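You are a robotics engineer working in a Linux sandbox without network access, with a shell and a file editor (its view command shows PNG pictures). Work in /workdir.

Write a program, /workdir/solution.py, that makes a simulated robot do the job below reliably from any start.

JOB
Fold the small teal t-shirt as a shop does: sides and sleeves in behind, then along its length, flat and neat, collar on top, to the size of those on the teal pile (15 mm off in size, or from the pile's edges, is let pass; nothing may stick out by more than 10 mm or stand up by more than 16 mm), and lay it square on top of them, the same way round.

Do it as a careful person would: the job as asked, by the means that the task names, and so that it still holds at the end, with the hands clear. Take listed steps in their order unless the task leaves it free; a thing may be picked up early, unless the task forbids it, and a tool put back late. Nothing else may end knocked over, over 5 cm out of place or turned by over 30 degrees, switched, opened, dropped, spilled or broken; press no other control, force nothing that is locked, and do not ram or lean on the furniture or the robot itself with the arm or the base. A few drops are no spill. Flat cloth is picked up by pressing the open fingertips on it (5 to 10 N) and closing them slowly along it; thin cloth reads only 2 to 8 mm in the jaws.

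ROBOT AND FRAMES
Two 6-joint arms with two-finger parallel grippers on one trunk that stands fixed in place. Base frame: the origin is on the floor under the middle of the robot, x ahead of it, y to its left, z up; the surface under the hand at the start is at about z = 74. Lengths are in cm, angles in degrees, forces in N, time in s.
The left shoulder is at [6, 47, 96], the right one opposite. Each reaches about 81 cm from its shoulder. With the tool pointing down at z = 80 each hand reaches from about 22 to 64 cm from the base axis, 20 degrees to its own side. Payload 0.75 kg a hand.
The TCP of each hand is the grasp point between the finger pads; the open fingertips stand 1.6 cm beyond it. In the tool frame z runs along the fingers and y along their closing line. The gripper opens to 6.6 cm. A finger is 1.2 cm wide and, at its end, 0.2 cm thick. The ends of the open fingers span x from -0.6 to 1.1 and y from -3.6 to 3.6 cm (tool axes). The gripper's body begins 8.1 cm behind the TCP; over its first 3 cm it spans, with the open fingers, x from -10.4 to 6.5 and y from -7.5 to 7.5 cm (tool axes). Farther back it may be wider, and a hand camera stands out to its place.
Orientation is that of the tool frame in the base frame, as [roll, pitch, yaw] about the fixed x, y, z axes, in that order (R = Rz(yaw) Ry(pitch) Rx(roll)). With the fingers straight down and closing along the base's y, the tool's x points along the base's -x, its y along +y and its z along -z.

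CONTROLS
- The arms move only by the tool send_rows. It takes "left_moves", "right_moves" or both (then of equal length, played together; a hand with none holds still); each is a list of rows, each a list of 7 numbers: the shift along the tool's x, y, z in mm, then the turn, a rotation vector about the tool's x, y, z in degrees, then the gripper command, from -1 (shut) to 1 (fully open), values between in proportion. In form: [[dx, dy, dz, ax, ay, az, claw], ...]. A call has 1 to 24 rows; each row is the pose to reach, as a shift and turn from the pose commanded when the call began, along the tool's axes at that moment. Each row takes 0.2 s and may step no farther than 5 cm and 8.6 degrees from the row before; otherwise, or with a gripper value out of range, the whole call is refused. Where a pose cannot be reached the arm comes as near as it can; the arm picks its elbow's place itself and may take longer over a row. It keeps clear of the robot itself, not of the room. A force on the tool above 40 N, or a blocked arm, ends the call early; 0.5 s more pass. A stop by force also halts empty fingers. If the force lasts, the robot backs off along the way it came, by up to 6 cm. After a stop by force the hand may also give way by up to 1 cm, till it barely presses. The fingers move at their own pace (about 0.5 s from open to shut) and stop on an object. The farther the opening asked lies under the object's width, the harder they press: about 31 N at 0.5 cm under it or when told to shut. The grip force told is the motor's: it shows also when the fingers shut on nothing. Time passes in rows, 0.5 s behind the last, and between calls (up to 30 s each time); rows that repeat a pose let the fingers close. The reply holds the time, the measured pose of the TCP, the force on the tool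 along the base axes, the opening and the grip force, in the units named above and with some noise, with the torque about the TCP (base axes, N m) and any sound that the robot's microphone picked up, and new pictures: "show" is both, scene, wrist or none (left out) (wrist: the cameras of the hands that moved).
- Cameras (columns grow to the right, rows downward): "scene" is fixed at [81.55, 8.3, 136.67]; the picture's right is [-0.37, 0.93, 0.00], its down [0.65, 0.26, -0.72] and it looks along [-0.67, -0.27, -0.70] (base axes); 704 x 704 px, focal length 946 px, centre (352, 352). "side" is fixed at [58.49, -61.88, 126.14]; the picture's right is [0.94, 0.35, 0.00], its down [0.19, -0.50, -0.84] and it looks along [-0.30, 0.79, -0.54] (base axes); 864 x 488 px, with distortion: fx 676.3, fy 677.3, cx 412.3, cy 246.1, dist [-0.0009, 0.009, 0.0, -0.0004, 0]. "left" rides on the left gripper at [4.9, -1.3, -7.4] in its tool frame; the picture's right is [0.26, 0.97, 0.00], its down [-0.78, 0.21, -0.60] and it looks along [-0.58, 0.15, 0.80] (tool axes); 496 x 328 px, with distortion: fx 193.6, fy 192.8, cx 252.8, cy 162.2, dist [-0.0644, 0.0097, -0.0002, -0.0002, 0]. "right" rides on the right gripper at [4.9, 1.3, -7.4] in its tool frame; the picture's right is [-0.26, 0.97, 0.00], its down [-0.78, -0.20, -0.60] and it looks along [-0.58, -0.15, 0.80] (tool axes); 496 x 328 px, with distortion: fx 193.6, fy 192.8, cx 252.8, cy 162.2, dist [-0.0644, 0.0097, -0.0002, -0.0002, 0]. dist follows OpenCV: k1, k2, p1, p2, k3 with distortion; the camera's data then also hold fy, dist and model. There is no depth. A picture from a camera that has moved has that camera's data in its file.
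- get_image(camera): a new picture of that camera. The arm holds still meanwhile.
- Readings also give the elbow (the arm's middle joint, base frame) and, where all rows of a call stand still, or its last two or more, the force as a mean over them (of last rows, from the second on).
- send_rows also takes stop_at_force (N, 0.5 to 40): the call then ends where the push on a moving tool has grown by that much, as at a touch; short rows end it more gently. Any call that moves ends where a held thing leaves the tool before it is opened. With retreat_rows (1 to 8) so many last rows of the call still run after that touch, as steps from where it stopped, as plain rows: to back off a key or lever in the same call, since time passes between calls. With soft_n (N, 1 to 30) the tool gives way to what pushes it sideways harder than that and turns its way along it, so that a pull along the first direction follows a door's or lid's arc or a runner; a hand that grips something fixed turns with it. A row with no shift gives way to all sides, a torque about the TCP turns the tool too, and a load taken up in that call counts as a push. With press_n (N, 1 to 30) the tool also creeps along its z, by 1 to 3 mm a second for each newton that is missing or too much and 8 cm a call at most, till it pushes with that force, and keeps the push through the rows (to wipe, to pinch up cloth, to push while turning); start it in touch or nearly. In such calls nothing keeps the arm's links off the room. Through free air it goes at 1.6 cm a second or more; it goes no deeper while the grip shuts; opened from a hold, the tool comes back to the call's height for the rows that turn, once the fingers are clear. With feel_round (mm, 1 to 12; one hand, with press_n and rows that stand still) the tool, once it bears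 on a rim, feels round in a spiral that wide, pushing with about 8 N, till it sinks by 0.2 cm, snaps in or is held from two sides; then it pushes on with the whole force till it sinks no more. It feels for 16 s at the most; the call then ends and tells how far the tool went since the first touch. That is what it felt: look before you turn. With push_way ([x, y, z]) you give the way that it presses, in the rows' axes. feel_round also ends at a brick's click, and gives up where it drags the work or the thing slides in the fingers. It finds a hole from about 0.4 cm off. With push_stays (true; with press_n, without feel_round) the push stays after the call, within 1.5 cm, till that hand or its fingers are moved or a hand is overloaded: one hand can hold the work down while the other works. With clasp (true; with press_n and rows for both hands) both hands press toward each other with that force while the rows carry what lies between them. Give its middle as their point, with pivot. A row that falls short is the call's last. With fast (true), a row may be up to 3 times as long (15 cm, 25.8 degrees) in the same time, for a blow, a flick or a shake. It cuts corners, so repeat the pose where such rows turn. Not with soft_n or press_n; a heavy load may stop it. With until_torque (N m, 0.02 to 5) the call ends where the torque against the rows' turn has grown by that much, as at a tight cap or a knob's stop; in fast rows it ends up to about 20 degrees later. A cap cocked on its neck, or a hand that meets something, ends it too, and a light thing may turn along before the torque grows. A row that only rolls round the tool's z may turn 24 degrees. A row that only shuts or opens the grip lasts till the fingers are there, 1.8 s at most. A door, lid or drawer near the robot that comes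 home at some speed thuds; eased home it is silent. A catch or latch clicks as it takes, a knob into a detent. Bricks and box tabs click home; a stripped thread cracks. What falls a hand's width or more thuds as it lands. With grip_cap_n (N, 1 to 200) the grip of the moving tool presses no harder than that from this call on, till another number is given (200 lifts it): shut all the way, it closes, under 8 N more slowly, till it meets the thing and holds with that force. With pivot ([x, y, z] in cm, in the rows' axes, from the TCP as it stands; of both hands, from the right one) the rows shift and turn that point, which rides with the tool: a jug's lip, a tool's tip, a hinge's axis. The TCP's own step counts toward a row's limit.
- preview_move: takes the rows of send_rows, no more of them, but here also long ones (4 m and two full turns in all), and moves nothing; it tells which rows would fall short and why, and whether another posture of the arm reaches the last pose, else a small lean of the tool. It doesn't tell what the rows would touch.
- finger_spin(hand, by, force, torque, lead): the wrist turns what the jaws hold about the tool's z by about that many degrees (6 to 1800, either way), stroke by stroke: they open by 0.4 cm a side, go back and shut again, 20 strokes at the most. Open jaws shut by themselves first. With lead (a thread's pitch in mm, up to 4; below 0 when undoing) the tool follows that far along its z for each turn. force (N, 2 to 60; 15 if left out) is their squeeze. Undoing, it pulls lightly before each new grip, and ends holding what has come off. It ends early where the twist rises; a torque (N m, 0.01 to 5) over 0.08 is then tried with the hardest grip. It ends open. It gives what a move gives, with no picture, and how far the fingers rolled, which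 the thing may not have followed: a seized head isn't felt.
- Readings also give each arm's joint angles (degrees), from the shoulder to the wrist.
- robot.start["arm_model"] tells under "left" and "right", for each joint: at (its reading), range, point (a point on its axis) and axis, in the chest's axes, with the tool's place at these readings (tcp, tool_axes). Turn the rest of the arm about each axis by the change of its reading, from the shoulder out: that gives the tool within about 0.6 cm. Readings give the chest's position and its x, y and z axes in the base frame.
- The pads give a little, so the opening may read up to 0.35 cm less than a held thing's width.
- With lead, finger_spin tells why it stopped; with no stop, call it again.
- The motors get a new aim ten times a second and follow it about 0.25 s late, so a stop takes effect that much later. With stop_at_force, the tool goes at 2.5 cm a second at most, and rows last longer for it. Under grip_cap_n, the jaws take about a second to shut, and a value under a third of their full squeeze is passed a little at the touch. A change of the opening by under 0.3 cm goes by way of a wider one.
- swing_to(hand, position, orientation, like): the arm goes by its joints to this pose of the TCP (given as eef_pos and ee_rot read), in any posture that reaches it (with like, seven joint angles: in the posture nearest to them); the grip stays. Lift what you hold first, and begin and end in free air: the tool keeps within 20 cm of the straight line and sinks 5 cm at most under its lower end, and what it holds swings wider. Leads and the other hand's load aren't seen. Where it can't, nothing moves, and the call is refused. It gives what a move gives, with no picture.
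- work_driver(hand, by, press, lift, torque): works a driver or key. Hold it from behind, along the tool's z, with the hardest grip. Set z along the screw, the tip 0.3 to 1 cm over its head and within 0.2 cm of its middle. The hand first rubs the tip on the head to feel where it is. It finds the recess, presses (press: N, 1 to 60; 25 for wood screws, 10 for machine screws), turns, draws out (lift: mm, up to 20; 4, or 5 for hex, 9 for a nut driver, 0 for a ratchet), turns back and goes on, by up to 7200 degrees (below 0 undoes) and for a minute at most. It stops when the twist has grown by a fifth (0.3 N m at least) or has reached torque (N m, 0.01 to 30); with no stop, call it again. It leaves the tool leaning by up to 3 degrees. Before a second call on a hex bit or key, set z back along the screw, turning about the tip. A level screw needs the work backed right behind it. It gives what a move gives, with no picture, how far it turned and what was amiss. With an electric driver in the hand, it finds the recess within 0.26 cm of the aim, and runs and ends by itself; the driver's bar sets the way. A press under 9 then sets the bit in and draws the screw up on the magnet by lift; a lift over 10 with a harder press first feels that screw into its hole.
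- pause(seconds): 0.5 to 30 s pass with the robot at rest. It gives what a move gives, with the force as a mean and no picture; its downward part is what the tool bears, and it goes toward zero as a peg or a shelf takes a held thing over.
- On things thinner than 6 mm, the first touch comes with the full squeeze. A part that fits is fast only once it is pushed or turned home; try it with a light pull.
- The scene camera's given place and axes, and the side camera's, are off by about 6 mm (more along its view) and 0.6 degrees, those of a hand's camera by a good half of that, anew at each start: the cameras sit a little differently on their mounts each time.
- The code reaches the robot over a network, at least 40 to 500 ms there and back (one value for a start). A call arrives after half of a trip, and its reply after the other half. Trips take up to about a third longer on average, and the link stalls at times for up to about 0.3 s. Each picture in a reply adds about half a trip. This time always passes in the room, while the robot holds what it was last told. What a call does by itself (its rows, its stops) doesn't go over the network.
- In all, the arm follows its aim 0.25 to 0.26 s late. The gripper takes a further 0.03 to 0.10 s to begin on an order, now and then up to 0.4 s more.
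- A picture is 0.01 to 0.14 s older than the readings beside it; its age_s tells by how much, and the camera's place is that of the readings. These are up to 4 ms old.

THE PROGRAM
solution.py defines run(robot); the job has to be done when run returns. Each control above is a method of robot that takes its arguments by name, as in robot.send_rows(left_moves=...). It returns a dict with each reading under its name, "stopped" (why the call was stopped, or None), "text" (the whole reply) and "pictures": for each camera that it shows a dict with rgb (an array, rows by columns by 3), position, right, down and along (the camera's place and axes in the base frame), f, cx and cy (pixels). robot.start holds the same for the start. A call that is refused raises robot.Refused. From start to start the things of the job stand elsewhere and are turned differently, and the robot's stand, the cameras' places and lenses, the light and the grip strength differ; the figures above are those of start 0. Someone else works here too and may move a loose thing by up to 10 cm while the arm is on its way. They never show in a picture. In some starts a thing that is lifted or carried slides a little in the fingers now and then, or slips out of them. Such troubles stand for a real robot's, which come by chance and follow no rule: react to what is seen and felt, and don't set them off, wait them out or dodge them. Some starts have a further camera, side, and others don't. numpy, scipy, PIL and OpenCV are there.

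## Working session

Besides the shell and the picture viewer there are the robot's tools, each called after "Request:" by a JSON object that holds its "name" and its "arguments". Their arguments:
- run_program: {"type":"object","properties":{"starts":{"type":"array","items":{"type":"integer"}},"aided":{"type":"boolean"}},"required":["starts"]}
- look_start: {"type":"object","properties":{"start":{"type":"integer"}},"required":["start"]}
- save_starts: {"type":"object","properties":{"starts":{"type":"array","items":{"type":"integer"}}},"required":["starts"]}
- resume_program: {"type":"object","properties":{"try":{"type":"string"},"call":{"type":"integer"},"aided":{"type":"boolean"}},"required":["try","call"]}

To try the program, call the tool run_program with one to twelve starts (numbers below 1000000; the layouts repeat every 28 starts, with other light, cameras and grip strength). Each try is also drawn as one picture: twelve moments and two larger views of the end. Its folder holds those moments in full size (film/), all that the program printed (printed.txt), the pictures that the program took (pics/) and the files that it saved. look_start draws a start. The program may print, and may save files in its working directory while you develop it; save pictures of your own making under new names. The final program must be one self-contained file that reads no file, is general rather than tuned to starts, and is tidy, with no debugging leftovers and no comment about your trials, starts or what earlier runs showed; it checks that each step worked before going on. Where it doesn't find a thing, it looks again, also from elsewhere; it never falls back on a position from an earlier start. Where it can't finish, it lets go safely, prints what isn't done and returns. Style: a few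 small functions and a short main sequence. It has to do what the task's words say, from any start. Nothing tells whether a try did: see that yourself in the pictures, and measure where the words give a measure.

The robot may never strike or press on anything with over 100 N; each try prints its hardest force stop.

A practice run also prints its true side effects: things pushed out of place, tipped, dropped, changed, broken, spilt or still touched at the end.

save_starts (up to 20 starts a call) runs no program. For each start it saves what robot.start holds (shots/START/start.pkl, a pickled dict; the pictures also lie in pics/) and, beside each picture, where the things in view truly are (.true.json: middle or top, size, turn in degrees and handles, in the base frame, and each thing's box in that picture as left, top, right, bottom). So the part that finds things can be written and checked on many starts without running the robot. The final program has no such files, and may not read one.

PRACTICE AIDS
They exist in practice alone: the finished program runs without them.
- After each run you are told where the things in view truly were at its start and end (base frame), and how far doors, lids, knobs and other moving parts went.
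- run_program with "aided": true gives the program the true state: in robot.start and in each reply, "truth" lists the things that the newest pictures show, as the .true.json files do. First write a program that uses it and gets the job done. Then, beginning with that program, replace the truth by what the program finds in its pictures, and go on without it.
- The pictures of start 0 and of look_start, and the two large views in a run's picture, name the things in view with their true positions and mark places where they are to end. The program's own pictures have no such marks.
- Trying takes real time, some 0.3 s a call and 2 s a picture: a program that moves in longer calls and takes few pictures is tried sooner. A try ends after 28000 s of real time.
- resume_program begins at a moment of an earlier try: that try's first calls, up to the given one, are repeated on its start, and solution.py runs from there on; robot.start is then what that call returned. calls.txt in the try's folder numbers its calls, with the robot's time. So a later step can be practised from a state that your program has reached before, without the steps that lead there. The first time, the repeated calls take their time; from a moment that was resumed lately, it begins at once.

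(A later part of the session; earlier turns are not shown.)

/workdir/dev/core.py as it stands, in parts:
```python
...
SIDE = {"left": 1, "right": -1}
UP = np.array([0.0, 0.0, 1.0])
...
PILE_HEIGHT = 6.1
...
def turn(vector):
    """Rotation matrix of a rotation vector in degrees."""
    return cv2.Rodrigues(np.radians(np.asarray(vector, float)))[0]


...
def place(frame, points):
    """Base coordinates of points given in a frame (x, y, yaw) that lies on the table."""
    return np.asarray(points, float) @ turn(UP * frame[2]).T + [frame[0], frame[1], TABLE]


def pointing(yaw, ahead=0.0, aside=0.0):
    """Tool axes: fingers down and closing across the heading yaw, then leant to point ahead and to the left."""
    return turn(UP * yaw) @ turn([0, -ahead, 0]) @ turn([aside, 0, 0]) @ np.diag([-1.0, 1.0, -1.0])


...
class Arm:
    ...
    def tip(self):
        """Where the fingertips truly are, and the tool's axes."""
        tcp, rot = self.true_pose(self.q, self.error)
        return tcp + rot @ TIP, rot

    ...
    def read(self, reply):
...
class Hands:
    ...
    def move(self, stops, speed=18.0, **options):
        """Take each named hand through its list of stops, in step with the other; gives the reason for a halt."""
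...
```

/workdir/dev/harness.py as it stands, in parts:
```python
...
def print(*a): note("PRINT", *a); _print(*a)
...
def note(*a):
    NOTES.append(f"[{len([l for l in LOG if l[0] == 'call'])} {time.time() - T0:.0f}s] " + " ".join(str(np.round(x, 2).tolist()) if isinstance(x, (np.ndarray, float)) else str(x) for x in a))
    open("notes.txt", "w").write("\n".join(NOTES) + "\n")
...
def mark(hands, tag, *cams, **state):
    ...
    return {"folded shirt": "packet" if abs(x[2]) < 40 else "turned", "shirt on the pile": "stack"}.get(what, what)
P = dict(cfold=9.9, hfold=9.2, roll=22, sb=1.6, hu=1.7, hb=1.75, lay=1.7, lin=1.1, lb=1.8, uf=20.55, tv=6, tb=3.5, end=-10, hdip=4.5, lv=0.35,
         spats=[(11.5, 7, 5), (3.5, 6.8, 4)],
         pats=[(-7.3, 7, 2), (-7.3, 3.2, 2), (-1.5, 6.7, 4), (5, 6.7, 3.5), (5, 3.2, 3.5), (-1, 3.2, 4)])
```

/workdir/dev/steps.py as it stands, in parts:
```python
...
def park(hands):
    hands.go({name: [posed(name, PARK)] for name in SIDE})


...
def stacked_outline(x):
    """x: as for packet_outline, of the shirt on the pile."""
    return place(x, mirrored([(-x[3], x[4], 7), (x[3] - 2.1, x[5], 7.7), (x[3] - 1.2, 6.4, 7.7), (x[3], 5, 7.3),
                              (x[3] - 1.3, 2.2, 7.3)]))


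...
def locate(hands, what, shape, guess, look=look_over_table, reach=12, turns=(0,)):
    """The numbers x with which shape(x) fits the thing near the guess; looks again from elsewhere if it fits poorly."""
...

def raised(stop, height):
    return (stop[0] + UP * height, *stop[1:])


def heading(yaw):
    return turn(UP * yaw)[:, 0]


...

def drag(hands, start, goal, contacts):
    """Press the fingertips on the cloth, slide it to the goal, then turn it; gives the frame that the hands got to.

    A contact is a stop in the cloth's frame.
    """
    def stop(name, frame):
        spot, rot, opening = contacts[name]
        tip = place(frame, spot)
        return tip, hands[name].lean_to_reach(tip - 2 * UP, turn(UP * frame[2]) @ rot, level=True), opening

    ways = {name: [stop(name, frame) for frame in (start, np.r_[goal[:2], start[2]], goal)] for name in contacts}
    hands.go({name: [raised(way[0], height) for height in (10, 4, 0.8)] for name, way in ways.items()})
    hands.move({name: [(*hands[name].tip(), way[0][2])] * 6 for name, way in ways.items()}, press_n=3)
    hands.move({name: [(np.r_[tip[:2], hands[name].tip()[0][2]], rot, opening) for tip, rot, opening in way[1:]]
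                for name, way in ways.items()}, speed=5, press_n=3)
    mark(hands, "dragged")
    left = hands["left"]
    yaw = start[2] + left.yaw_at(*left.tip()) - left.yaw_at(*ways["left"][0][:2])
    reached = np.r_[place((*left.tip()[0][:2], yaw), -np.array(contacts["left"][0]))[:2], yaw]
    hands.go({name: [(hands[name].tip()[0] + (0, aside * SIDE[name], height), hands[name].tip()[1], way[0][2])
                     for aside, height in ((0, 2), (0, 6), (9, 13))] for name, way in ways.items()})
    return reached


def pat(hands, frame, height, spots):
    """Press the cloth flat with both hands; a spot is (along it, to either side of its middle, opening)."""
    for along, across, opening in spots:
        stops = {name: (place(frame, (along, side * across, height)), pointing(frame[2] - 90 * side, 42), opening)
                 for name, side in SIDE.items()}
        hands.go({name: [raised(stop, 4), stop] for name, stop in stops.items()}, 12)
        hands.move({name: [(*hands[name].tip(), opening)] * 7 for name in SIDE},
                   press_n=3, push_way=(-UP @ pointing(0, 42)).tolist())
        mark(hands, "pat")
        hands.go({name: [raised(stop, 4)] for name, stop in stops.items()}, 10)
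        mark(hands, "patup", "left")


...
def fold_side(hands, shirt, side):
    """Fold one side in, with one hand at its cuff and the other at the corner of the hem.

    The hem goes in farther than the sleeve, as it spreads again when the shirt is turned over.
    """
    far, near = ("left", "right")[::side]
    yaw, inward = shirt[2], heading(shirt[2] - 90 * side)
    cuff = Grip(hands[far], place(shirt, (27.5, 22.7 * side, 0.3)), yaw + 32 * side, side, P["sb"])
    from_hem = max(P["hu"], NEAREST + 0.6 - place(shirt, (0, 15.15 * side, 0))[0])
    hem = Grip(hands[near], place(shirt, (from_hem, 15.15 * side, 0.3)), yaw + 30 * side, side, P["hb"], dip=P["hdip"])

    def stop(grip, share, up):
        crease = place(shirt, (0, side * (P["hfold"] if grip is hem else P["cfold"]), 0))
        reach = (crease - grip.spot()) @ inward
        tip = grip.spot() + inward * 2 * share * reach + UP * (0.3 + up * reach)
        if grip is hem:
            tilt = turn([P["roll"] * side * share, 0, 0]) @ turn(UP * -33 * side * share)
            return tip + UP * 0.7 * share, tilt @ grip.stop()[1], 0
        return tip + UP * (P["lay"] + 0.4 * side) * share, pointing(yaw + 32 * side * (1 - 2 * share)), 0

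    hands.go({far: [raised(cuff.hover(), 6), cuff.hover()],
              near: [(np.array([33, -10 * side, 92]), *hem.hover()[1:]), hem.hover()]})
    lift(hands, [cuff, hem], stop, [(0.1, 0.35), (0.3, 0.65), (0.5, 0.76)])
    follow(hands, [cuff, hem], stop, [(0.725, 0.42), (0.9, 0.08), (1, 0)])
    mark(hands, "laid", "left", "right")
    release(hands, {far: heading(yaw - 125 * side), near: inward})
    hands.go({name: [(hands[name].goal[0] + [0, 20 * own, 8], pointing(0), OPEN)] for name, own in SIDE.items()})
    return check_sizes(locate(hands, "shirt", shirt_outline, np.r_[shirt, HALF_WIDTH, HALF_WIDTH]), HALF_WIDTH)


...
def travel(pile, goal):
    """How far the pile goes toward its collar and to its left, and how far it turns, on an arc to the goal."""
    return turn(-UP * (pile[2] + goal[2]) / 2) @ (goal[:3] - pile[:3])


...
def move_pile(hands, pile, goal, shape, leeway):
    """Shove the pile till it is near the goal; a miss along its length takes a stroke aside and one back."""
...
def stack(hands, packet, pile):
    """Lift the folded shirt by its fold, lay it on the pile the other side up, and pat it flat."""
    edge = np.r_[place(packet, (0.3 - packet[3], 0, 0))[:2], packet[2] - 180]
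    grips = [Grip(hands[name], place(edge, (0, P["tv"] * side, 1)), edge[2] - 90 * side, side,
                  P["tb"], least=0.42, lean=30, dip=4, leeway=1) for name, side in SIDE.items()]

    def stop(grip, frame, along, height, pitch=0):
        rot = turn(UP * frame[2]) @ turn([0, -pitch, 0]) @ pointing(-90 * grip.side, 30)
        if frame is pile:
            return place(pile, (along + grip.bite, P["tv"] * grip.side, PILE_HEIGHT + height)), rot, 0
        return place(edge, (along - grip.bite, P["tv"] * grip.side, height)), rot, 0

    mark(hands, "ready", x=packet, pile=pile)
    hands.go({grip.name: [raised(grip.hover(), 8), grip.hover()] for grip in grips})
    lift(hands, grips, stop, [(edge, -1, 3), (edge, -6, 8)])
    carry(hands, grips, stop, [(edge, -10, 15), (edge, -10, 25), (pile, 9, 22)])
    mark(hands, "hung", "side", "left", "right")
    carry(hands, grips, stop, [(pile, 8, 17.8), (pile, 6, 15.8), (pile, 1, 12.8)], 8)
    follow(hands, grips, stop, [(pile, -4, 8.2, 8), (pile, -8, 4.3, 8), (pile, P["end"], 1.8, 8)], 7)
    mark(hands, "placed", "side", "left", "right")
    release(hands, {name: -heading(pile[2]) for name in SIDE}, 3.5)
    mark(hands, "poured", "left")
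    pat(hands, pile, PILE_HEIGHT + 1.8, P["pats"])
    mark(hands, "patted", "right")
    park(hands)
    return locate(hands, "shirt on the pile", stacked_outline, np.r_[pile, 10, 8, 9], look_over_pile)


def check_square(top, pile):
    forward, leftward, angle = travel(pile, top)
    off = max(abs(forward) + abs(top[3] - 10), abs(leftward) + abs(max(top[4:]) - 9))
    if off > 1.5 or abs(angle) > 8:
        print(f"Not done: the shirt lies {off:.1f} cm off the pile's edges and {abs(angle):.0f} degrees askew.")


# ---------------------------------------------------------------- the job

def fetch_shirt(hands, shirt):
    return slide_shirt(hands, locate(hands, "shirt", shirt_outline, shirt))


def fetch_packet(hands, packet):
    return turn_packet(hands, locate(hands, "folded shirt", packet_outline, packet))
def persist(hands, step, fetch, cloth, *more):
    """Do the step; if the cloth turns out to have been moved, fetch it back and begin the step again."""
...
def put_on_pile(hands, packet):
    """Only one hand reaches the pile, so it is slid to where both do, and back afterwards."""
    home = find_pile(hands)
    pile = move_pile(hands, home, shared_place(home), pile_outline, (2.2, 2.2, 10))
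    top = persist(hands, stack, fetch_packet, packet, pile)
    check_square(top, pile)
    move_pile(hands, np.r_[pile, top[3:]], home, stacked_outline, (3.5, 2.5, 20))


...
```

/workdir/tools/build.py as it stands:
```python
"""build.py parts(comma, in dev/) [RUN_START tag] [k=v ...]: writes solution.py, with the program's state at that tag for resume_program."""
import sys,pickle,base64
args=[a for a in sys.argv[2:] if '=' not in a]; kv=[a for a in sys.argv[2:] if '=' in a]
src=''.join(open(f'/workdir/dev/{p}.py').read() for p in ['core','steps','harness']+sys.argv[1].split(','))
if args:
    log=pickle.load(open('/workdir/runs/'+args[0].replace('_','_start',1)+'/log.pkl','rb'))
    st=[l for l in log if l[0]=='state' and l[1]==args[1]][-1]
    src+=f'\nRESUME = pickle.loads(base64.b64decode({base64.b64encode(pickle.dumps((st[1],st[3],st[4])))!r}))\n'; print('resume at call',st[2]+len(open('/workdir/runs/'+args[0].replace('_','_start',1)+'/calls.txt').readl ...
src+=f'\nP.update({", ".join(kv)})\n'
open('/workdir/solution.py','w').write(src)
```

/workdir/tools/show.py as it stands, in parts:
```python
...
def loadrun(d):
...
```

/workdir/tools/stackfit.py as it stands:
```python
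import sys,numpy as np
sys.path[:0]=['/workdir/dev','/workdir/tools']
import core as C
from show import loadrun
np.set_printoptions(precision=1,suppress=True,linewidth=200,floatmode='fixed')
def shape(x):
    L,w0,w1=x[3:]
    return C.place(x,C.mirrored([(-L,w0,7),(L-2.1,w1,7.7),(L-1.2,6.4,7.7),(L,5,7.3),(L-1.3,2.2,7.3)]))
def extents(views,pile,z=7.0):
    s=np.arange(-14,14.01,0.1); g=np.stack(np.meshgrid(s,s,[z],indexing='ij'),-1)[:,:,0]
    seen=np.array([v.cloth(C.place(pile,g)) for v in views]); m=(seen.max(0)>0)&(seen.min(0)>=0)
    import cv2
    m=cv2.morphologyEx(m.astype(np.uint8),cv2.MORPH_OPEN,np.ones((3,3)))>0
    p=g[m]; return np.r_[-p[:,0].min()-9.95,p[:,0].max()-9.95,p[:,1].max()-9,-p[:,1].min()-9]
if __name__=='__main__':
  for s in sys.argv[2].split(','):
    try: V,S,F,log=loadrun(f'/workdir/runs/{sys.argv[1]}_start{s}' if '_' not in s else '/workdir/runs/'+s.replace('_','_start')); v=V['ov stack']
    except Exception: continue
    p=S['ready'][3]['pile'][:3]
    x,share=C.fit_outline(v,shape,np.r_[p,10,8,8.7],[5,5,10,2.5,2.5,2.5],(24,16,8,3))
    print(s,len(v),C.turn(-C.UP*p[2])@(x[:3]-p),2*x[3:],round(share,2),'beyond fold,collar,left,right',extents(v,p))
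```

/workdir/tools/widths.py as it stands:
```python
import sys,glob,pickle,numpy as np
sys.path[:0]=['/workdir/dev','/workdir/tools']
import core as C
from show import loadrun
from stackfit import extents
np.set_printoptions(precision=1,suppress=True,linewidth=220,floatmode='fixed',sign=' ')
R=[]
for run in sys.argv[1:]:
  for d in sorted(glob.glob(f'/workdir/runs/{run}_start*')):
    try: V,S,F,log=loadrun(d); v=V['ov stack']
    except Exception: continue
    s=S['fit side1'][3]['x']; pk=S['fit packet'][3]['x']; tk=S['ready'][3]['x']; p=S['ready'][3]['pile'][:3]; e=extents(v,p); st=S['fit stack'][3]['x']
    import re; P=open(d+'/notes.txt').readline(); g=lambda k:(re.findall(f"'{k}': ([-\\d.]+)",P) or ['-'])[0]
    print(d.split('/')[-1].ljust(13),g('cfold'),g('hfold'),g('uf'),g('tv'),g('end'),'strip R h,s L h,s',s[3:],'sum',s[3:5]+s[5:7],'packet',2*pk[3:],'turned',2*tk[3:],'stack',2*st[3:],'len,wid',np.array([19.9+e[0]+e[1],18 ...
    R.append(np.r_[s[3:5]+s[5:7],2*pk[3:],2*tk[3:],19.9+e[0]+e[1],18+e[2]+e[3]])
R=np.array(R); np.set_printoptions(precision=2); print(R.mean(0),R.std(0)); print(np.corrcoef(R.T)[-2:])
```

```bash
cd /workdir && cp dev/steps.py dev/old/steps_023.py && cp dev/core.py dev/old/core_023.py && python3 - <<'EOF'
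s=open('dev/steps.py').read()
def rep(a,b):
    global s
    assert s.count(a)==1,(a,s.count(a)); s=s.replace(a,b)
rep('def drag(hands, start, goal, contacts):','def drag(hands, start, goal, contacts, speed=5, **options):')
rep('''for name, way in ways.items()}, press_n=3)
    hands.move({name: [(np.r_''','''for name, way in ways.items()}, press_n=3, **options)
    hands.move({name: [(np.r_''')
rep('''for name, way in ways.items()}, speed=5, press_n=3)''','''for name, way in ways.items()}, speed, press_n=3, **options)''')
rep('''def raised(stop, height):''','''SLANT = 42  # the lean with which both hands fit over the folded shirt
DOWN_AT_SLANT = (-UP @ pointing(0, SLANT)).tolist()


def raised(stop, height):''')
rep('pointing(frame[2] - 90 * side, 42), opening)','pointing(frame[2] - 90 * side, SLANT), opening)')
rep('''        hands.move({name: [(*hands[name].tip(), opening)] * 7 for name in SIDE},
                   press_n=3, push_way=(-UP @ pointing(0, 42)).tolist())''','''        hands.move({name: [(*hands[name].tip(), opening)] * 7 for name in SIDE}, press_n=3, push_way=DOWN_AT_SLANT)''')
rep('''    mark(hands, "patted", "right")
    park(hands)
    return locate(hands, "shirt on the pile", stacked_outline, np.r_[pile, 10, 8, 9], look_over_pile)


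def check_square(top, pile):
    forward, leftward, angle = travel(pile, top)
    off = max(abs(forward) + abs(top[3] - 10), abs(leftward) + abs(max(top[4:]) - 9))
    if off > 1.5 or abs(angle) > 8:
        print(f"Not done: the shirt lies {off:.1f} cm off the pile's edges and {abs(angle):.0f} degrees askew.")
''','''    mark(hands, "patted", "right")


def square_up(hands, pile):
    """See how the shirt lies on the pile, and if need be draw it square by its shoulders; gives its sizes."""
    contacts = {name: ((5, 5 * side, PILE_HEIGHT + 1), pointing(-90 * side, SLANT), 4) for name, side in SIDE.items()}
    for attempt in range(3):
        park(hands)
        top = locate(hands, "shirt on the pile", stacked_outline, np.r_[pile, 10, 8, 9], look_over_pile)
        off = np.linalg.norm(stacked_outline(top) - stacked_outline(np.r_[pile, top[3:]]), axis=1).max()
        note("off", off)
        if off < P["off"] + 0.3 * attempt:
            return top[3:]
        if attempt < 2:
            drag(hands, top[:3], pile, contacts, 3, push_way=DOWN_AT_SLANT)
            mark(hands, "nudged", "right")
    print(f"Not done: laying the shirt square on the pile; a corner is {off:.1f} cm off.")
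    return top[3:]
''')
rep('''    top = persist(hands, stack, fetch_packet, packet, pile)
    check_square(top, pile)
    move_pile(hands, np.r_[pile, top[3:]], home, stacked_outline, (3.5, 2.5, 20))
''','''    persist(hands, stack, fetch_packet, packet, pile)
    move_pile(hands, np.r_[pile, square_up(hands, pile)], home, stacked_outline, (3.5, 2.5, 20))
''')
rep('NEAREST + 0.6 - place','NEAREST + 0.9 - place')
open('dev/steps.py','w').write(s)
h=open('dev/harness.py').read()
h=h.replace('cfold=9.9, hfold=9.2','off=1.4, cfold=9.55, hfold=9.1').replace('uf=20.55','uf=20.65').replace('end=-10,','end=-9.85,').replace('lv=0.35','lv=0.1')
open('dev/harness.py','w').write(h)
EOF
cat > dev/v24.py <<'EOF'
_stack = stack
def stack(hands, packet, pile):
    du, dv, da = P["miss"]
    pivot = place(pile, (-10 + du, dv, 0))
    wrong = np.r_[(pivot + 10 * heading(pile[2] + da))[:2], pile[2] + da]
    _stack(hands, packet, wrong)
    mark(hands, "truepile", pile=pile)
M = [(0, 0, 6), (0, 0, -6), (-1.6, 0, 0), (1.6, 0, 0), (0, 1.5, 0), (0, -1.5, 0), (-1, 0, 5), (1, 0, -5), (0, 0, 9), (0, 0, -9), (-1, -1, 0), (0, 0.7, 4)]
P["miss"] = M[0]
VAR = {s: dict(miss=M[i]) for i, s in enumerate([0, 3, 7, 8, 9, 10, 13, 15, 18, 20, 23, 24])}
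EOF
python3 tools/build.py v24 && cat tools/dry.py | head -60 && timeout 550 python3 tools/dry.py 0 | tail -8; python3 -c "print([700+ (l-700)%28 for l in [0, 3, 7, 8, 9, 10, 13, 15, 18, 20, 23, 24]])"
```

```text
"""Kinematics-only dry run of solution.py: catches refused rows, joint limits and typos before a real try."""
import sys,pickle,json,importlib.util,os,numpy as np,cv2
sys.path[:0]=['/workdir/tools']
from geo import load,Rot
from fit0 import truepose
os.makedirs('/workdir/tmp/dry',exist_ok=True); os.chdir('/workdir/tmp/dry')
for s in map(int,sys.argv[1:]):
    spec=importlib.util.spec_from_file_location('sol','/workdir/solution.py'); S=importlib.util.module_from_spec(spec); spec.loader.exec_module(S)
    class Robot:
        class Refused(Exception): pass
        def __init__(r):
            r.start,t=load(s); r.start['truth']=t; r.A={n:S.Arm(n,r.start) for n in S.SIDE}; r.t=0; r.Q={}; r.W={}; r.f=truepose(t[0])*[1,1,180/np.pi]; r.V={n:S.View(r.A[n],r.start['pictures'][n]) for n in S.SIDE}
        def send_rows(r,**kw):
            for n,a in r.A.items():
                rows=kw.get(n+'_moves')
                if not rows: continue
                assert len(rows)<=24; p0,R0,_=a.forward(a.q); prev=np.zeros(7); p0=p0+(0 if 'press_n' in kw else a.sunk); a.sunk=-S.UP*kw.get('press_n',0)*(a.lever(a.q)/100)**2; r.t+=(0.2*len(rows)+.8)/len([k for k in kw if 'moves' in k])
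                for x in np.array(rows):
                    assert np.linalg.norm(x[:3]-prev[:3])<50 and np.linalg.norm(S.turn_vector(S.turn(prev[3:6]).T@S.turn(x[3:6])))<8.6 and abs(x[6])<=1,(x,prev); prev=x
                    a.q=a.inverse(p0+R0@x[:3]/10,R0@S.turn(x[3:6]),a.q); r.Q.setdefault(n,[]).append(a.q); r.W.setdefault(n,[]).append(getattr(S,"NOTES",0) and [x for x in S.NOTES if "    " not in x[:20]][-1][:26])
                a.gap=max(0.3,3.3*(x[6]+1))
            out=dict(stopped=None,text='',clock=r.t,truth=r.start['truth'])
            for n,a in r.A.items():
                p,R,_=a.forward(a.q); out.update({n+'_eef_pos':p,n+'_ee_rot':Rot.from_matrix(R).as_euler('xyz',degrees=True),n+'_joint angles':np.insert(a.q,2,0),n+'_finger_gap':a.gap,n+'_wrist_force':[0,0,0]})
            return out
        def get_image(r,camera):
            if camera not in r.A: return dict(stopped=None,text='',pictures={})
            v=r.V[camera]; v.q=r.A[camera].q; pos,ax=v.camera(); im=np.zeros((328,496,3),np.uint8)+np.uint8([190,180,150])
            sh=S.mirrored(S.HALF_SHIRT); P=S.along_outline(S.place(r.f,sh),S.point_counts(sh)*3)[0]
            cv2.fillPoly(im,[(v.pixels(P).clip(-2000,2000)*16).astype(np.int32)],(50,120,130),cv2.LINE_AA,4)
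            return dict(stopped=None,text='',pictures={camera:{**r.start['pictures'][camera],'rgb':im,'position':pos,'right':ax[:,0],'down':ax[:,1],'along':ax[:,2]}})
    R=Robot()
    if getattr(S,'RESUME',0):
        for n in R.A: R.A[n].q=S.RESUME[1][n]['q']
    S.fit_outline=lambda views,shape,guess,spread,*a,**k:(np.array(guess,float),1.0)
    if hasattr(S,'DRY'): S.DRY(R)
    S.print=lambda *a:print("   PRINT",*a); S.run(R); print(s,'t',round(R.t),*[f"{n[0]} margin {np.minimum(np.min(q,0)-R.A[n].limits[:,0],R.A[n].limits[:,1]-np.max(q,0)).round().astype(int)} q5 {np.min(q,0)[4]:.0f} {R.W[n][np.argmin(q,0)[4]]} q2 {R.W[n][np.argmin(q,0)[1]]}" for n,q in R.Q.items()])
0 t 488 l margin [99  0 34 78 14 40] q5 17 [250 11s] poured t 404.8 l q2 [0 0s] {'off': 1.4, 'cfold r margin [98  0 34 77 14 32] q5 17 [132 8s] laid3 t 199.6 l [ q2 [172 9s] fit pile t 281.2 
[700, 703, 707, 708, 709, 710, 713, 715, 718, 720, 723, 724]
```

Request:
{"name": "run_program", "arguments": {"starts": [700,703,707,708,709,710,713,715,718,720,723,724], "aided": true}}

```text
start 700: the program ran to its end; ended at 501 s after 300 calls; force stops 0; side effects: none; picture: runs/024_start700/film.png
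truly, at the start (base frame, cm): small teal t-shirt middle [49.9, -12.0, 74.2], its own corners (two of the hem, then the upper outer ends) [[29.9, -27.8, 74.2], [28.9, 2.4, 74.3], [59.2, 11.4, 74.3], [60.8, -34.6, 74.3]], the middle of its top edge [67.9, -11.4, 74.2], 100% lying open; folded teal t-shirt middle [43.7, -49.2, 79.1], turned -101.0 degrees; folded teal t-shirt middle [43.0, -49.2, 77.0], turned -100.0 degrees; folded teal t-shirt middle [43.5, -49.8, 75.0], turned -102.0 degrees
truly, at the end (base frame, cm): small teal t-shirt middle [43.9, -49.1, 81.2], its own corners (two of the hem, then the upper outer ends) [[51.6, -41.2, 80.2], [50.6, -56.6, 80.5], [49.1, -45.6, 81.2], [47.3, -55.4, 82.2]], the middle of its top edge [53.7, -52.1, 79.4], 29% lying open; folded teal t-shirt middle [43.5, -49.6, 79.1], turned -104.0 degrees; folded teal t-shirt middle [42.9, -49.4, 77.0], turned -103.0 degrees; folded teal t-shirt middle [43.2, -49.7, 75.0], turned -103.0 degrees

start 703: the program ran to its end; ended at 483 s after 289 calls; force stops 0; side effects: none; picture: runs/024_start703/film.png
truly, at the start (base frame, cm): small teal t-shirt middle [44.9, -2.0, 74.2], its own corners (two of the hem, then the upper outer ends) [[24.9, -17.8, 74.2], [23.9, 12.4, 74.3], [54.2, 21.4, 74.3], [55.8, -24.6, 74.3]], the middle of its top edge [62.9, -1.4, 74.2], 100% lying open; folded teal t-shirt middle [35.8, -37.5, 79.1], turned -80.0 degrees; folded teal t-shirt middle [35.2, -37.3, 77.0], turned -79.0 degrees; folded teal t-shirt middle [35.9, -37.7, 75.0], turned -81.0 degrees
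truly, at the end (base frame, cm): small teal t-shirt middle [35.1, -38.4, 81.1], its own corners (two of the hem, then the upper outer ends) [[44.7, -31.1, 80.9], [45.3, -44.4, 80.2], [38.2, -36.2, 80.6], [38.4, -41.9, 81.3]], the middle of its top edge [44.4, -36.6, 80.6], 30% lying open; folded teal t-shirt middle [36.0, -37.4, 79.1], turned -83.0 degrees; folded teal t-shirt middle [35.4, -37.1, 77.0], turned -81.0 degrees; folded teal t-shirt middle [35.8, -37.4, 75.0], turned -83.0 degrees

start 707: the program ran to its end; ended at 442 s after 279 calls; force stops 0; side effects: none; picture: runs/024_start707/film.png
truly, at the start (base frame, cm): small teal t-shirt middle [44.9, -7.0, 74.2], its own corners (two of the hem, then the upper outer ends) [[24.9, -22.8, 74.2], [23.9, 7.4, 74.3], [54.2, 16.4, 74.3], [55.8, -29.6, 74.3]], the middle of its top edge [62.9, -6.4, 74.2], 100% lying open; folded teal t-shirt middle [40.0, -40.5, 79.1], turned -106.0 degrees; folded teal t-shirt middle [39.2, -40.4, 77.0], turned -105.0 degrees; folded teal t-shirt middle [39.6, -41.1, 75.0], turned -108.0 degrees
truly, at the end (base frame, cm): small teal t-shirt middle [38.6, -40.2, 81.1], its own corners (two of the hem, then the upper outer ends) [[49.0, -35.6, 80.5], [42.0, -48.9, 80.4], [44.5, -38.4, 80.7], [40.9, -45.8, 81.9]], the middle of its top edge [48.3, -43.6, 80.3], 30% lying open; folded teal t-shirt middle [40.3, -40.3, 79.1], turned -109.0 degrees; folded teal t-shirt middle [39.4, -40.1, 77.0], turned -108.0 degrees; folded teal t-shirt middle [39.9, -40.2, 75.0], turned -108.0 degrees

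start 708: the program ran to its end; ended at 450 s after 270 calls; force stops 0; side effects: tee pile was pushed out of place; picture: runs/024_start708/film.png
truly, at the start (base frame, cm): small teal t-shirt middle [43.6, -1.8, 74.2], its own corners (two of the hem, then the upper outer ends) [[25.3, -19.5, 74.2], [21.2, 10.3, 74.3], [50.5, 22.3, 74.3], [56.7, -23.3, 74.3]], the middle of its top edge [61.4, 0.6, 74.2], 100% lying open; folded teal t-shirt middle [35.0, -37.4, 79.1], turned -95.0 degrees; folded teal t-shirt middle [34.4, -37.4, 77.0], turned -94.0 degrees; folded teal t-shirt middle [34.9, -38.0, 75.0], turned -96.0 degrees
truly, at the end (base frame, cm): small teal t-shirt middle [38.7, -16.9, 81.1], its own corners (two of the hem, then the upper outer ends) [[48.0, -12.4, 79.8], [45.3, -25.0, 79.8], [43.7, -13.4, 81.1], [41.0, -21.2, 81.4]], the middle of its top edge [48.0, -18.0, 79.2], 28% lying open; folded teal t-shirt middle [37.0, -16.6, 79.1], turned -95.0 degrees; folded teal t-shirt middle [36.4, -16.5, 77.0], turned -94.0 degrees; folded teal t-shirt middle [36.8, -16.7, 75.0], turned -95.0 degrees
Not done: laying the shirt on the pile, with the pile in its place; the left hand cannot reach [ 44. -13.  79.].

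start 709: the program ran to its end; ended at 529 s after 296 calls; force stops 0; side effects: none; picture: runs/024_start709/film.png
truly, at the start (base frame, cm): small teal t-shirt middle [39.9, -12.0, 74.2], its own corners (two of the hem, then the upper outer ends) [[19.9, -27.8, 74.2], [18.9, 2.4, 74.3], [49.2, 11.4, 74.3], [50.8, -34.6, 74.3]], the middle of its top edge [57.9, -11.4, 74.2], 100% lying open; folded teal t-shirt middle [34.9, -47.1, 79.1], turned -112.0 degrees; folded teal t-shirt middle [34.0, -46.9, 77.0], turned -110.0 degrees; folded teal t-shirt middle [34.4, -47.7, 75.0], turned -113.0 degrees
truly, at the end (base frame, cm): small teal t-shirt middle [34.7, -45.9, 81.1], its own corners (two of the hem, then the upper outer ends) [[45.7, -42.9, 79.9], [39.3, -54.5, 80.6], [40.3, -44.6, 80.6], [37.5, -49.9, 81.2]], the middle of its top edge [43.4, -50.8, 80.3], 30% lying open; folded teal t-shirt middle [34.7, -47.4, 79.1], turned -115.0 degrees; folded teal t-shirt middle [33.8, -47.1, 77.0], turned -114.0 degrees; folded teal t-shirt middle [34.1, -47.2, 75.0], turned -114.0 degrees

start 710: the program ran to its end; ended at 412 s after 267 calls; force stops 0; side effects: none; picture: runs/024_start710/film.png
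truly, at the start (base frame, cm): small teal t-shirt middle [44.9, -2.0, 74.2], its own corners (two of the hem, then the upper outer ends) [[24.9, -17.8, 74.2], [23.9, 12.4, 74.3], [54.2, 21.4, 74.3], [55.8, -24.6, 74.3]], the middle of its top edge [62.9, -1.4, 74.2], 100% lying open; folded teal t-shirt middle [40.2, -38.5, 79.1], turned -114.0 degrees; folded teal t-shirt middle [39.3, -38.4, 77.0], turned -113.0 degrees; folded teal t-shirt middle [39.6, -39.1, 75.0], turned -115.0 degrees
truly, at the end (base frame, cm): small teal t-shirt middle [38.5, -39.4, 81.2], its own corners (two of the hem, then the upper outer ends) [[49.1, -39.3, 80.6], [44.5, -49.1, 80.9], [43.1, -36.1, 81.2], [38.9, -45.9, 81.5]], the middle of its top edge [47.5, -43.2, 80.5], 27% lying open; folded teal t-shirt middle [40.2, -38.7, 79.1], turned -116.0 degrees; folded teal t-shirt middle [39.3, -38.5, 77.0], turned -115.0 degrees; folded teal t-shirt middle [39.5, -38.9, 75.0], turned -116.0 degrees

start 713: the program ran to its end; ended at 557 s after 321 calls; force stops 0; side effects: none; picture: runs/024_start713/film.png
truly, at the start (base frame, cm): small teal t-shirt middle [44.9, -12.0, 74.2], its own corners (two of the hem, then the upper outer ends) [[24.9, -27.8, 74.2], [23.9, 2.4, 74.3], [54.2, 11.4, 74.3], [55.8, -34.6, 74.3]], the middle of its top edge [62.9, -11.4, 74.2], 100% lying open; folded teal t-shirt middle [44.8, -47.9, 79.1], turned -93.0 degrees; folded teal t-shirt middle [44.2, -47.9, 77.0], turned -92.0 degrees; folded teal t-shirt middle [44.7, -48.4, 75.0], turned -95.0 degrees
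truly, at the end (base frame, cm): small teal t-shirt middle [43.4, -46.9, 81.1], its own corners (two of the hem, then the upper outer ends) [[53.1, -40.4, 81.6], [53.0, -51.2, 80.6], [47.6, -43.4, 80.9], [46.3, -52.1, 81.4]], the middle of its top edge [53.1, -48.2, 80.5], 29% lying open; folded teal t-shirt middle [44.3, -47.5, 77.0], turned -94.0 degrees; folded teal t-shirt middle [44.7, -47.4, 75.0], turned -94.0 degrees

start 715: the program ran to its end; ended at 581 s after 328 calls; force stops 0; side effects: none; picture: runs/024_start715/film.png
truly, at the start (base frame, cm): small teal t-shirt middle [45.1, -7.7, 74.2], its own corners (two of the hem, then the upper outer ends) [[25.5, -23.9, 74.2], [23.8, 6.2, 74.3], [53.8, 15.9, 74.3], [56.5, -30.1, 74.3]], the middle of its top edge [63.1, -6.6, 74.2], 100% lying open; folded teal t-shirt middle [42.1, -48.8, 79.1], turned -121.0 degrees; folded teal t-shirt middle [41.1, -48.5, 77.0], turned -119.0 degrees; folded teal t-shirt middle [41.3, -49.1, 75.0], turned -122.0 degrees
truly, at the end (base frame, cm): small teal t-shirt middle [42.4, -49.8, 81.2], its own corners (two of the hem, then the upper outer ends) [[51.7, -50.8, 80.6], [44.9, -61.6, 80.1], [48.5, -49.2, 81.1], [41.8, -55.3, 81.3]], the middle of its top edge [50.8, -54.8, 80.3], 29% lying open; folded teal t-shirt middle [42.9, -49.6, 79.1], turned -124.0 degrees; folded teal t-shirt middle [41.9, -49.0, 77.0], turned -122.0 degrees; folded teal t-shirt middle [42.0, -49.1, 75.0], turned -124.0 degrees

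start 718: the program ran to its end; ended at 593 s after 320 calls; force stops 0; side effects: none; picture: runs/024_start718/film.png
truly, at the start (base frame, cm): small teal t-shirt middle [39.9, -7.0, 74.2], its own corners (two of the hem, then the upper outer ends) [[19.9, -22.8, 74.2], [18.9, 7.4, 74.3], [49.2, 16.4, 74.3], [50.8, -29.6, 74.3]], the middle of its top edge [57.9, -6.4, 74.2], 100% lying open; folded teal t-shirt middle [37.3, -43.3, 79.1], turned -92.0 degrees; folded teal t-shirt middle [36.8, -43.3, 77.0], turned -91.0 degrees; folded teal t-shirt middle [37.3, -43.9, 75.0], turned -93.0 degrees
truly, at the end (base frame, cm): small teal t-shirt middle [36.2, -43.2, 81.2], its own corners (two of the hem, then the upper outer ends) [[45.5, -36.2, 80.1], [42.8, -49.9, 80.5], [38.8, -39.7, 80.6], [38.9, -45.6, 81.5]], the middle of its top edge [46.3, -43.8, 80.3], 29% lying open; folded teal t-shirt middle [36.8, -44.1, 79.1], turned -97.0 degrees; folded teal t-shirt middle [36.2, -43.9, 77.0], turned -95.0 degrees; folded teal t-shirt middle [36.6, -44.0, 75.0], turned -95.0 degrees

start 720: the program ran to its end; ended at 413 s after 257 calls; force stops 0; side effects: tee pile was pushed out of place; picture: runs/024_start720/film.png
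truly, at the start (base frame, cm): small teal t-shirt middle [42.3, -2.2, 74.2], its own corners (two of the hem, then the upper outer ends) [[21.4, -16.7, 74.2], [22.2, 13.4, 74.3], [53.0, 20.5, 74.3], [51.8, -25.5, 74.3]], the middle of its top edge [60.3, -2.7, 74.2], 100% lying open; folded teal t-shirt middle [31.5, -41.1, 79.1], turned -97.0 degrees; folded teal t-shirt middle [30.9, -41.0, 77.0], turned -96.0 degrees; folded teal t-shirt middle [31.3, -41.6, 75.0], turned -99.0 degrees
truly, at the end (base frame, cm): small teal t-shirt middle [33.1, -18.4, 81.1], its own corners (two of the hem, then the upper outer ends) [[42.1, -15.0, 80.6], [39.5, -26.6, 79.4], [38.7, -16.1, 81.0], [34.8, -24.3, 82.1]], the middle of its top edge [42.8, -21.0, 80.3], 29% lying open; folded teal t-shirt middle [34.2, -16.8, 79.1], turned -95.0 degrees; folded teal t-shirt middle [33.6, -16.7, 77.0], turned -93.0 degrees; folded teal t-shirt middle [34.1, -16.8, 75.0], turned -95.0 degrees
Not done: laying the shirt on the pile, with the pile in its place; the left hand cannot reach [ 40. -15.  79.].

start 723: the program ran to its end; ended at 605 s after 305 calls; force stops 0; side effects: none; picture: runs/024_start723/film.png
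truly, at the start (base frame, cm): small teal t-shirt middle [47.4, 5.2, 74.2], its own corners (two of the hem, then the upper outer ends) [[27.6, -10.8, 74.2], [26.2, 19.3, 74.3], [56.3, 28.7, 74.3], [58.6, -17.3, 74.3]], the middle of its top edge [65.4, 6.1, 74.2], 100% lying open; folded teal t-shirt middle [39.6, -36.6, 79.1], turned -54.0 degrees; folded teal t-shirt middle [38.9, -37.6, 77.0], turned -53.0 degrees; folded teal t-shirt middle [39.7, -37.5, 75.0], turned -55.0 degrees
truly, at the end (base frame, cm): small teal t-shirt middle [38.3, -38.9, 81.1], its own corners (two of the hem, then the upper outer ends) [[43.0, -30.3, 80.7], [49.4, -39.9, 80.5], [41.2, -33.3, 81.0], [43.0, -39.7, 81.1]], the middle of its top edge [45.4, -31.5, 80.3], 30% lying open; folded teal t-shirt middle [39.4, -36.6, 79.1], turned -57.0 degrees; folded teal t-shirt middle [38.6, -37.4, 77.0], turned -56.0 degrees; folded teal t-shirt middle [39.1, -37.5, 75.0], turned -57.0 degrees

start 724: the program ran to its end; ended at 623 s after 320 calls; force stops 0; side effects: none; picture: runs/024_start724/film.png
truly, at the start (base frame, cm): small teal t-shirt middle [47.1, -8.6, 74.2], its own corners (two of the hem, then the upper outer ends) [[27.4, -24.7, 74.2], [25.8, 5.4, 74.2], [56.0, 14.9, 74.3], [58.3, -31.1, 74.3]], the middle of its top edge [65.1, -7.7, 74.2], 100% lying open; folded teal t-shirt middle [43.6, -45.5, 79.1], turned -107.0 degrees; folded teal t-shirt middle [42.8, -45.4, 77.0], turned -106.0 degrees; folded teal t-shirt middle [43.2, -46.1, 75.0], turned -108.0 degrees
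truly, at the end (base frame, cm): small teal t-shirt middle [43.5, -43.5, 81.1], its own corners (two of the hem, then the upper outer ends) [[54.4, -41.2, 80.3], [50.6, -52.4, 80.6], [48.9, -40.5, 81.0], [44.1, -48.7, 81.4]], the middle of its top edge [52.6, -46.7, 80.5], 28% lying open; folded teal t-shirt middle [43.1, -44.9, 79.1], turned -110.0 degrees; folded teal t-shirt middle [42.4, -44.7, 77.0], turned -108.0 degrees
```

```bash
cd /workdir && cat > tools/nudges.py <<'EOF'
import sys,glob,pickle,re,numpy as np
sys.path[:0]=['/workdir/dev','/workdir/tools']
import core as C
from show import loadrun
from stackfit import extents
np.set_printoptions(precision=1,suppress=True,linewidth=220,floatmode='fixed',sign=' ')
loc=lambda q,f:((np.array(q)-[f[0],f[1],74])@C.turn(C.UP*f[2]))
for run in sys.argv[1:]:
  for d in sorted(glob.glob(f'/workdir/runs/{run}_start*')):
    try: V,S,F,log=loadrun(d); v=V['ov stack']
    except Exception: continue
    p=S.get('truepile',S['ready'])[3]['pile'][:3]
    print(d.split('/')[-1],re.findall(r"'miss': (\(.*?\))",open(d+'/notes.txt').readline()),'pile',p)
    T={};TT=[]
    for l in log:
        if l[0]=='call' and l[3].get('truth'):
            for t in l[3]['truth']:
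                if 'neck' in t or t['centre'][2]>78: T['neck' in t]=t
        if l[0]=='mark' and l[1]=='fit stack': TT.append(dict(T))
    tag='stack'
    for T in TT:
        x=S['fit '+tag][3]['x']; tp=np.r_[T[False]['centre'][:2],T[False]['yaw']+90]; t=T[True]
        near=abs(x[1]-p[1])<5
        print('   ','fit',C.turn(-C.UP*p[2])@(x[:3]-p) if near else 'home',2*x[3:],'neck',loc(t['neck'],tp),'hem',loc(t['own_corners'][0],tp)[:2],loc(t['own_corners'][1],tp)[:2],'mid',loc(t['centre'],tp)[:2],'ext F,C,L,R',extents(V['ov '+tag],p) if near else '','pile',loc([*tp[:2],0],p)[:2],round(tp[2]-p[2],1),'top',t['top_z'])
        tag+='+'
EOF
python3 tools/nudges.py 024; python3 tools/widths.py 024 | cut -c1-14,40-170
```

```text
024_start700 ['(0, 0, 6)'] pile [ 42.5 -17.5  18.2]
    fit [ 0.7  0.8  4.5] [ 20.1  15.6  18.9] neck [ 10.5   0.4   5.3] hem [  5.6  10.1] [ 8.8 -4.6] mid [ 0.3  0.6] ext F,C,L,R [-0.1  0.3  1.9 -1.0] pile [-0.5  0.5] -0.2 top 83.4
    fit [ 0.7  0.7  2.6] [ 20.2  16.0  18.8] neck [ 10.4   0.2   5.5] hem [  5.8  10.2] [ 8.6 -5.0] mid [ 0.3  0.6] ext F,C,L,R [-0.0  0.4  2.0 -0.8] pile [-0.5  0.5] -0.2 top 83.4
024_start703 ['(0, 0, -6)'] pile [ 36.3 -17.1  -5.8]
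    fit [-0.4 -0.9 -2.5] [ 19.9  18.0  19.5] neck [ 8.4 -0.8  6.9] hem [ 9.5  4.5] [ 8.3 -8.1] mid [-1.0 -1.0] ext F,C,L,R [ 0.6 -0.2 -0.5  1.7] pile [-0.4  0.2] -0.2 top 82.7
    fit [-0.5 -0.5 -1.4] [ 19.8  17.5  19.8] neck [ 8.5 -0.1  6.6] hem [ 9.4  5.3] [ 8.4 -8.0] mid [-0.9 -0.8] ext F,C,L,R [ 0.6 -0.4 -0.1  1.4] pile [-0.4  0.2] -0.2 top 82.7
024_start707 ['(-1.6, 0, 0)'] pile [ 40.3 -17.6  13.5]
    fit [-1.3 -0.2 -4.3] [ 20.3  16.5  19.8] neck [ 8.1 -1.1  6.3] hem [ 6.4  6.8] [ 4.1 -7.5] mid [-1.9 -0.6] ext F,C,L,R [ 1.8 -0.9  0.1  1.2] pile [-0.0  0.3] 0.5 top 83.0
    fit [-0.8  0.0 -2.4] [ 20.6  16.5  19.7] neck [ 8.7 -0.4  6.3] hem [ 6.7  7.4] [ 4.4 -7.5] mid [-1.6 -0.4] ext F,C,L,R [ 1.3 -0.7  0.5  0.7] pile [-0.0  0.3] 0.5 top 82.9
024_start708 ['(1.6, 0, 0)'] pile [ 36.9 -17.2  -5.7]
    fit [ 1.4 -0.1 -3.0] [ 19.9  15.9  18.7] neck [11.1 -0.4  5.2] hem [ 10.6   5.1] [ 9.0 -7.6] mid [ 1.7 -0.2] ext F,C,L,R [-0.9  1.3 -0.4  0.5] pile [ 0.0  0.6] 0.7 top 82.9
024_start709 ['(0, 1.5, 0)'] pile [ 37.7 -17.5  13.2]
    fit [-0.2  1.5  1.9] [ 20.4  17.5  19.8] neck [ 9.0  1.4  6.3] hem [ 7.7  9.2] [ 7.2 -3.8] mid [-0.8  1.6] ext F,C,L,R [ 0.4 -0.2  2.6 -1.0] pile [-0.7  0.1] -0.2 top 82.8
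    fit [ 0.0  1.1 -2.6] [ 20.6  17.1  19.6] neck [ 9.3  0.6  6.3] hem [ 8.0  8.7] [ 7.2 -4.5] mid [-0.6  1.4] ext F,C,L,R [ 0.5  0.0  1.8 -0.4] pile [-0.7  0.0] -1.2 top 82.8
024_start710 ['(0, -1.5, 0)'] pile [ 41.0 -18.3  18.9]
    fit [-0.6 -1.0  0.0] [ 20.2  16.6  18.3] neck [ 8.6 -0.8  6.5] hem [ 8.4  3.4] [ 8.6 -7.4] mid [-1.2 -1.5] ext F,C,L,R [ 0.8 -0.9 -1.0  1.0] pile [-0.3  0.4] 0.1 top 82.9
024_start713 ['(-1, 0, 5)'] pile [ 40.4 -17.6  19.2]
    fit [-1.3  1.1  4.0] [ 20.1  16.2  19.0] neck [ 7.6  1.6  6.6] hem [ 7.1  8.6] [ 8.1 -2.2] mid [-1.9  1.1] ext F,C,L,R [ 1.5 -1.3  1.7 -1.1] pile [ 0.1  0.0] -0.2 top 82.8
    fit [-1.0  0.9  3.0] [ 20.3  15.9  19.3] neck [ 8.1  0.8  6.5] hem [ 7.4  8.2] [ 8.4 -2.7] mid [-1.6  0.8] ext F,C,L,R [ 1.3 -0.9  1.6 -0.9] pile [ 0.1  0.0] -0.2 top 82.8
    fit [-0.9  0.8  3.0] [ 20.2  15.7  19.4] neck [ 8.3  0.3  6.5] hem [ 7.5  7.8] [ 8.5 -2.7] mid [-1.5  0.6] ext F,C,L,R [ 1.1 -0.8  1.5 -0.8] pile [ 0.1  0.0] -0.2 top 83.0
024_start715 ['(1, 0, -5)'] pile [ 41.4 -17.5  21.0]
    fit [ 0.9 -0.7 -5.5] [ 20.2  16.3  19.2] neck [10.2 -1.3  6.1] hem [ 8.3  3.2] [ 8.3 -9.1] mid [ 0.1 -0.9] ext F,C,L,R [-0.6  0.7 -0.4  1.4] pile [ 0.1  0.1] -0.0 top 83.0
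    fit [ 0.5 -0.5 -5.3] [ 19.8  16.6  19.3] neck [ 9.5 -0.2  6.3] hem [ 7.8  4.0] [ 8.3 -8.8] mid [-0.2 -0.6] ext F,C,L,R [-0.5  0.3 -0.3  1.3] pile [ 0.1  0.1] -0.0 top 83.0
    fit [ 0.4 -0.3 -4.9] [ 19.8  16.5  19.8] neck [ 9.4  0.1  6.3] hem [ 7.9  4.0] [ 8.3 -8.7] mid [-0.3 -0.4] ext F,C,L,R [-0.5  0.1 -0.2  1.3] pile [ 0.1  0.1] -0.0 top 83.2
024_start718 ['(0, 0, 9)'] pile [ 37.7 -16.9  -4.0]
    fit [-0.1  1.6 11.9] [ 20.2  17.4  19.7] neck [ 8.7  4.2  6.3] hem [ 7.1  9.8] [ 7.1 -3.4] mid [-1.0  1.6] ext F,C,L,R [ 1.0  0.0  3.1 -0.5] pile [ 0.5  0.5] 0.0 top 83.3
    fit [ 0.1  0.9  5.9] [ 20.0  17.5  19.1] neck [ 9.3  2.3  6.3] hem [ 7.6  9.1] [ 6.7 -4.7] mid [-0.8  1.1] ext F,C,L,R [ 0.5 -0.1  1.7 -0.4] pile [ 0.4  0.3] -2.0 top 83.4
    fit [ 0.1  0.6  3.6] [ 19.9  17.7  18.9] neck [ 9.2  1.4  6.3] hem [ 7.6  8.8] [ 6.7 -5.1] mid [-0.8  0.8] ext F,C,L,R [ 0.4 -0.1  1.3 -0.3] pile [ 0.4  0.3] -2.0 top 83.5
024_start720 ['(0, 0, -9)'] pile [ 34.8 -16.8  -4.6]
    fit [-0.3 -1.5 -8.7] [ 20.3  16.8  19.2] neck [ 8.9 -3.4  6.3] hem [ 7.7  2.5] [ 6.1 -9.3] mid [-1.0 -1.7] ext F,C,L,R [ 0.8  0.1 -1.0  2.6] pile [-0.6 -0.1] -0.4 top 83.0
024_start723 ['(-1, -1, 0)'] pile [ 34.9 -17.0  -5.1]
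    fit [-1.3 -0.9 -1.0] [ 20.1  16.4  19.5] neck [ 7.7  0.4  6.3] hem [ 6.4  3.3] [ 6.6 -8.2] mid [-2.2 -1.4] ext F,C,L,R [ 1.4 -1.3 -0.7  1.5] pile [-0.2 -0.1] 0.1 top 82.7
    fit [-1.2 -0.8  0.5] [ 20.1  16.4  19.9] neck [ 7.8  1.3  6.3] hem [ 6.4  3.5] [ 6.7 -8.0] mid [-2.1 -1.3] ext F,C,L,R [ 1.4 -1.0 -0.3  1.5] pile [-0.2 -0.1] 0.1 top 82.8
024_start724 ['(0, 0.7, 4)'] pile [ 41.9 -17.5  21.0]
    fit [ 0.4  1.6  4.8] [ 20.0  17.3  19.1] neck [ 9.6  3.4  6.4] hem [ 9.1  8.0] [10.1 -3.3] mid [-0.1  2.1] ext F,C,L,R [-0.1  0.8  2.4 -1.5] pile [-0.5 -0.0] 0.0 top 82.8
    fit [ 0.4  1.3  3.3] [ 20.0  17.4  18.2] neck [ 9.3  2.3  6.5] hem [ 9.2  7.6] [ 9.6 -4.2] mid [-0.2  1.8] ext F,C,L,R [-0.2  0.2  1.8 -1.4] pile [-0.5 -0.0] 0.0 top 83.0
    fit [ 0.3  1.1 -0.1] [ 19.9  18.1  17.6] neck [ 9.5  1.4  6.4] hem [ 9.4  7.3] [ 9.5 -4.5] mid [-0.1  1.4] ext F,C,L,R [-0.3  0.2  1.1 -1.1] pile [-0.5 -0.1] -1.0 top 83.1
024_start700  rip R h,s L h,s [ 8.5  8.3  7.3  8.1] sum [ 15.8  16.4] packet [ 19.1  16.3  17.3] turned [ 18.8  17.1  17.9] stack [ 20.1  15.6  1
024_start703  rip R h,s L h,s [ 8.9  8.4  8.6  9.5] sum [ 17.5  17.9] packet [ 19.6  18.3  17.6] turned [ 19.6  19.5  17.7] stack [ 19.9  18.0  1
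024_start707  rip R h,s L h,s [ 9.1  8.1  7.0  8.4] sum [ 16.1  16.5] packet [ 19.3  16.4  17.0] turned [ 19.1  17.7  17.4] stack [ 20.3  16.5  1
024_start708  rip R h,s L h,s [ 8.3  8.3  8.3  8.5] sum [ 16.6  16.8] packet [ 18.9  16.4  18.2] turned [ 19.3  17.1  18.7] stack [ 19.9  15.9  1
024_start709  rip R h,s L h,s [ 8.5  9.4  7.8  8.3] sum [ 16.3  17.7] packet [ 18.4  17.6  17.7] turned [ 18.5  17.9  18.2] stack [ 20.4  17.5  1
024_start710  rip R h,s L h,s [ 8.4  8.1  8.4  8.2] sum [ 16.9  16.3] packet [ 19.1  16.7  16.9] turned [ 19.1  17.3  17.5] stack [ 20.2  16.6  1
024_start713  rip R h,s L h,s [ 8.5  8.5  8.1  8.4] sum [ 16.5  16.9] packet [ 19.3  16.4  17.5] turned [ 19.4  16.9  17.5] stack [ 20.1  16.2  1
024_start715  rip R h,s L h,s [ 8.5  8.4  7.8  8.3] sum [ 16.3  16.6] packet [ 19.3  16.5  17.5] turned [ 19.1  17.1  17.9] stack [ 20.2  16.3  1
024_start718  rip R h,s L h,s [ 8.9  8.6  8.0  9.3] sum [ 16.9  17.9] packet [ 19.4  17.7  18.3] turned [ 19.2  19.0  18.6] stack [ 20.2  17.4  1
024_start720  rip R h,s L h,s [ 8.1  8.3  7.8  8.7] sum [ 15.8  17.0] packet [ 19.3  16.5  17.6] turned [ 19.0  17.3  18.0] stack [ 20.3  16.8  1
024_start723  rip R h,s L h,s [ 8.1  8.5  8.2  8.7] sum [ 16.4  17.2] packet [ 19.0  16.3  18.2] turned [ 19.1  17.2  18.3] stack [ 20.1  16.4  1
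024_start724  rip R h,s L h,s [ 8.3  8.1  7.8  8.6] sum [ 16.1  16.7] packet [ 19.4  16.3  17.0] turned [ 19.3  17.2  17.6] stack [ 20.0  17.3  1
[ 16.42  16.99.12  17.60  17.96  20.03  18.87] [ 0.47  0.55  0.30  0.64  0.45  0.26  0.78  0.42  0.32  0.49]
[[-0.42 -0.30 0.22 -0.18  1.00  0.20]
 [-0.12  0.59 0.56  0.00  0.20  1.00]]
```

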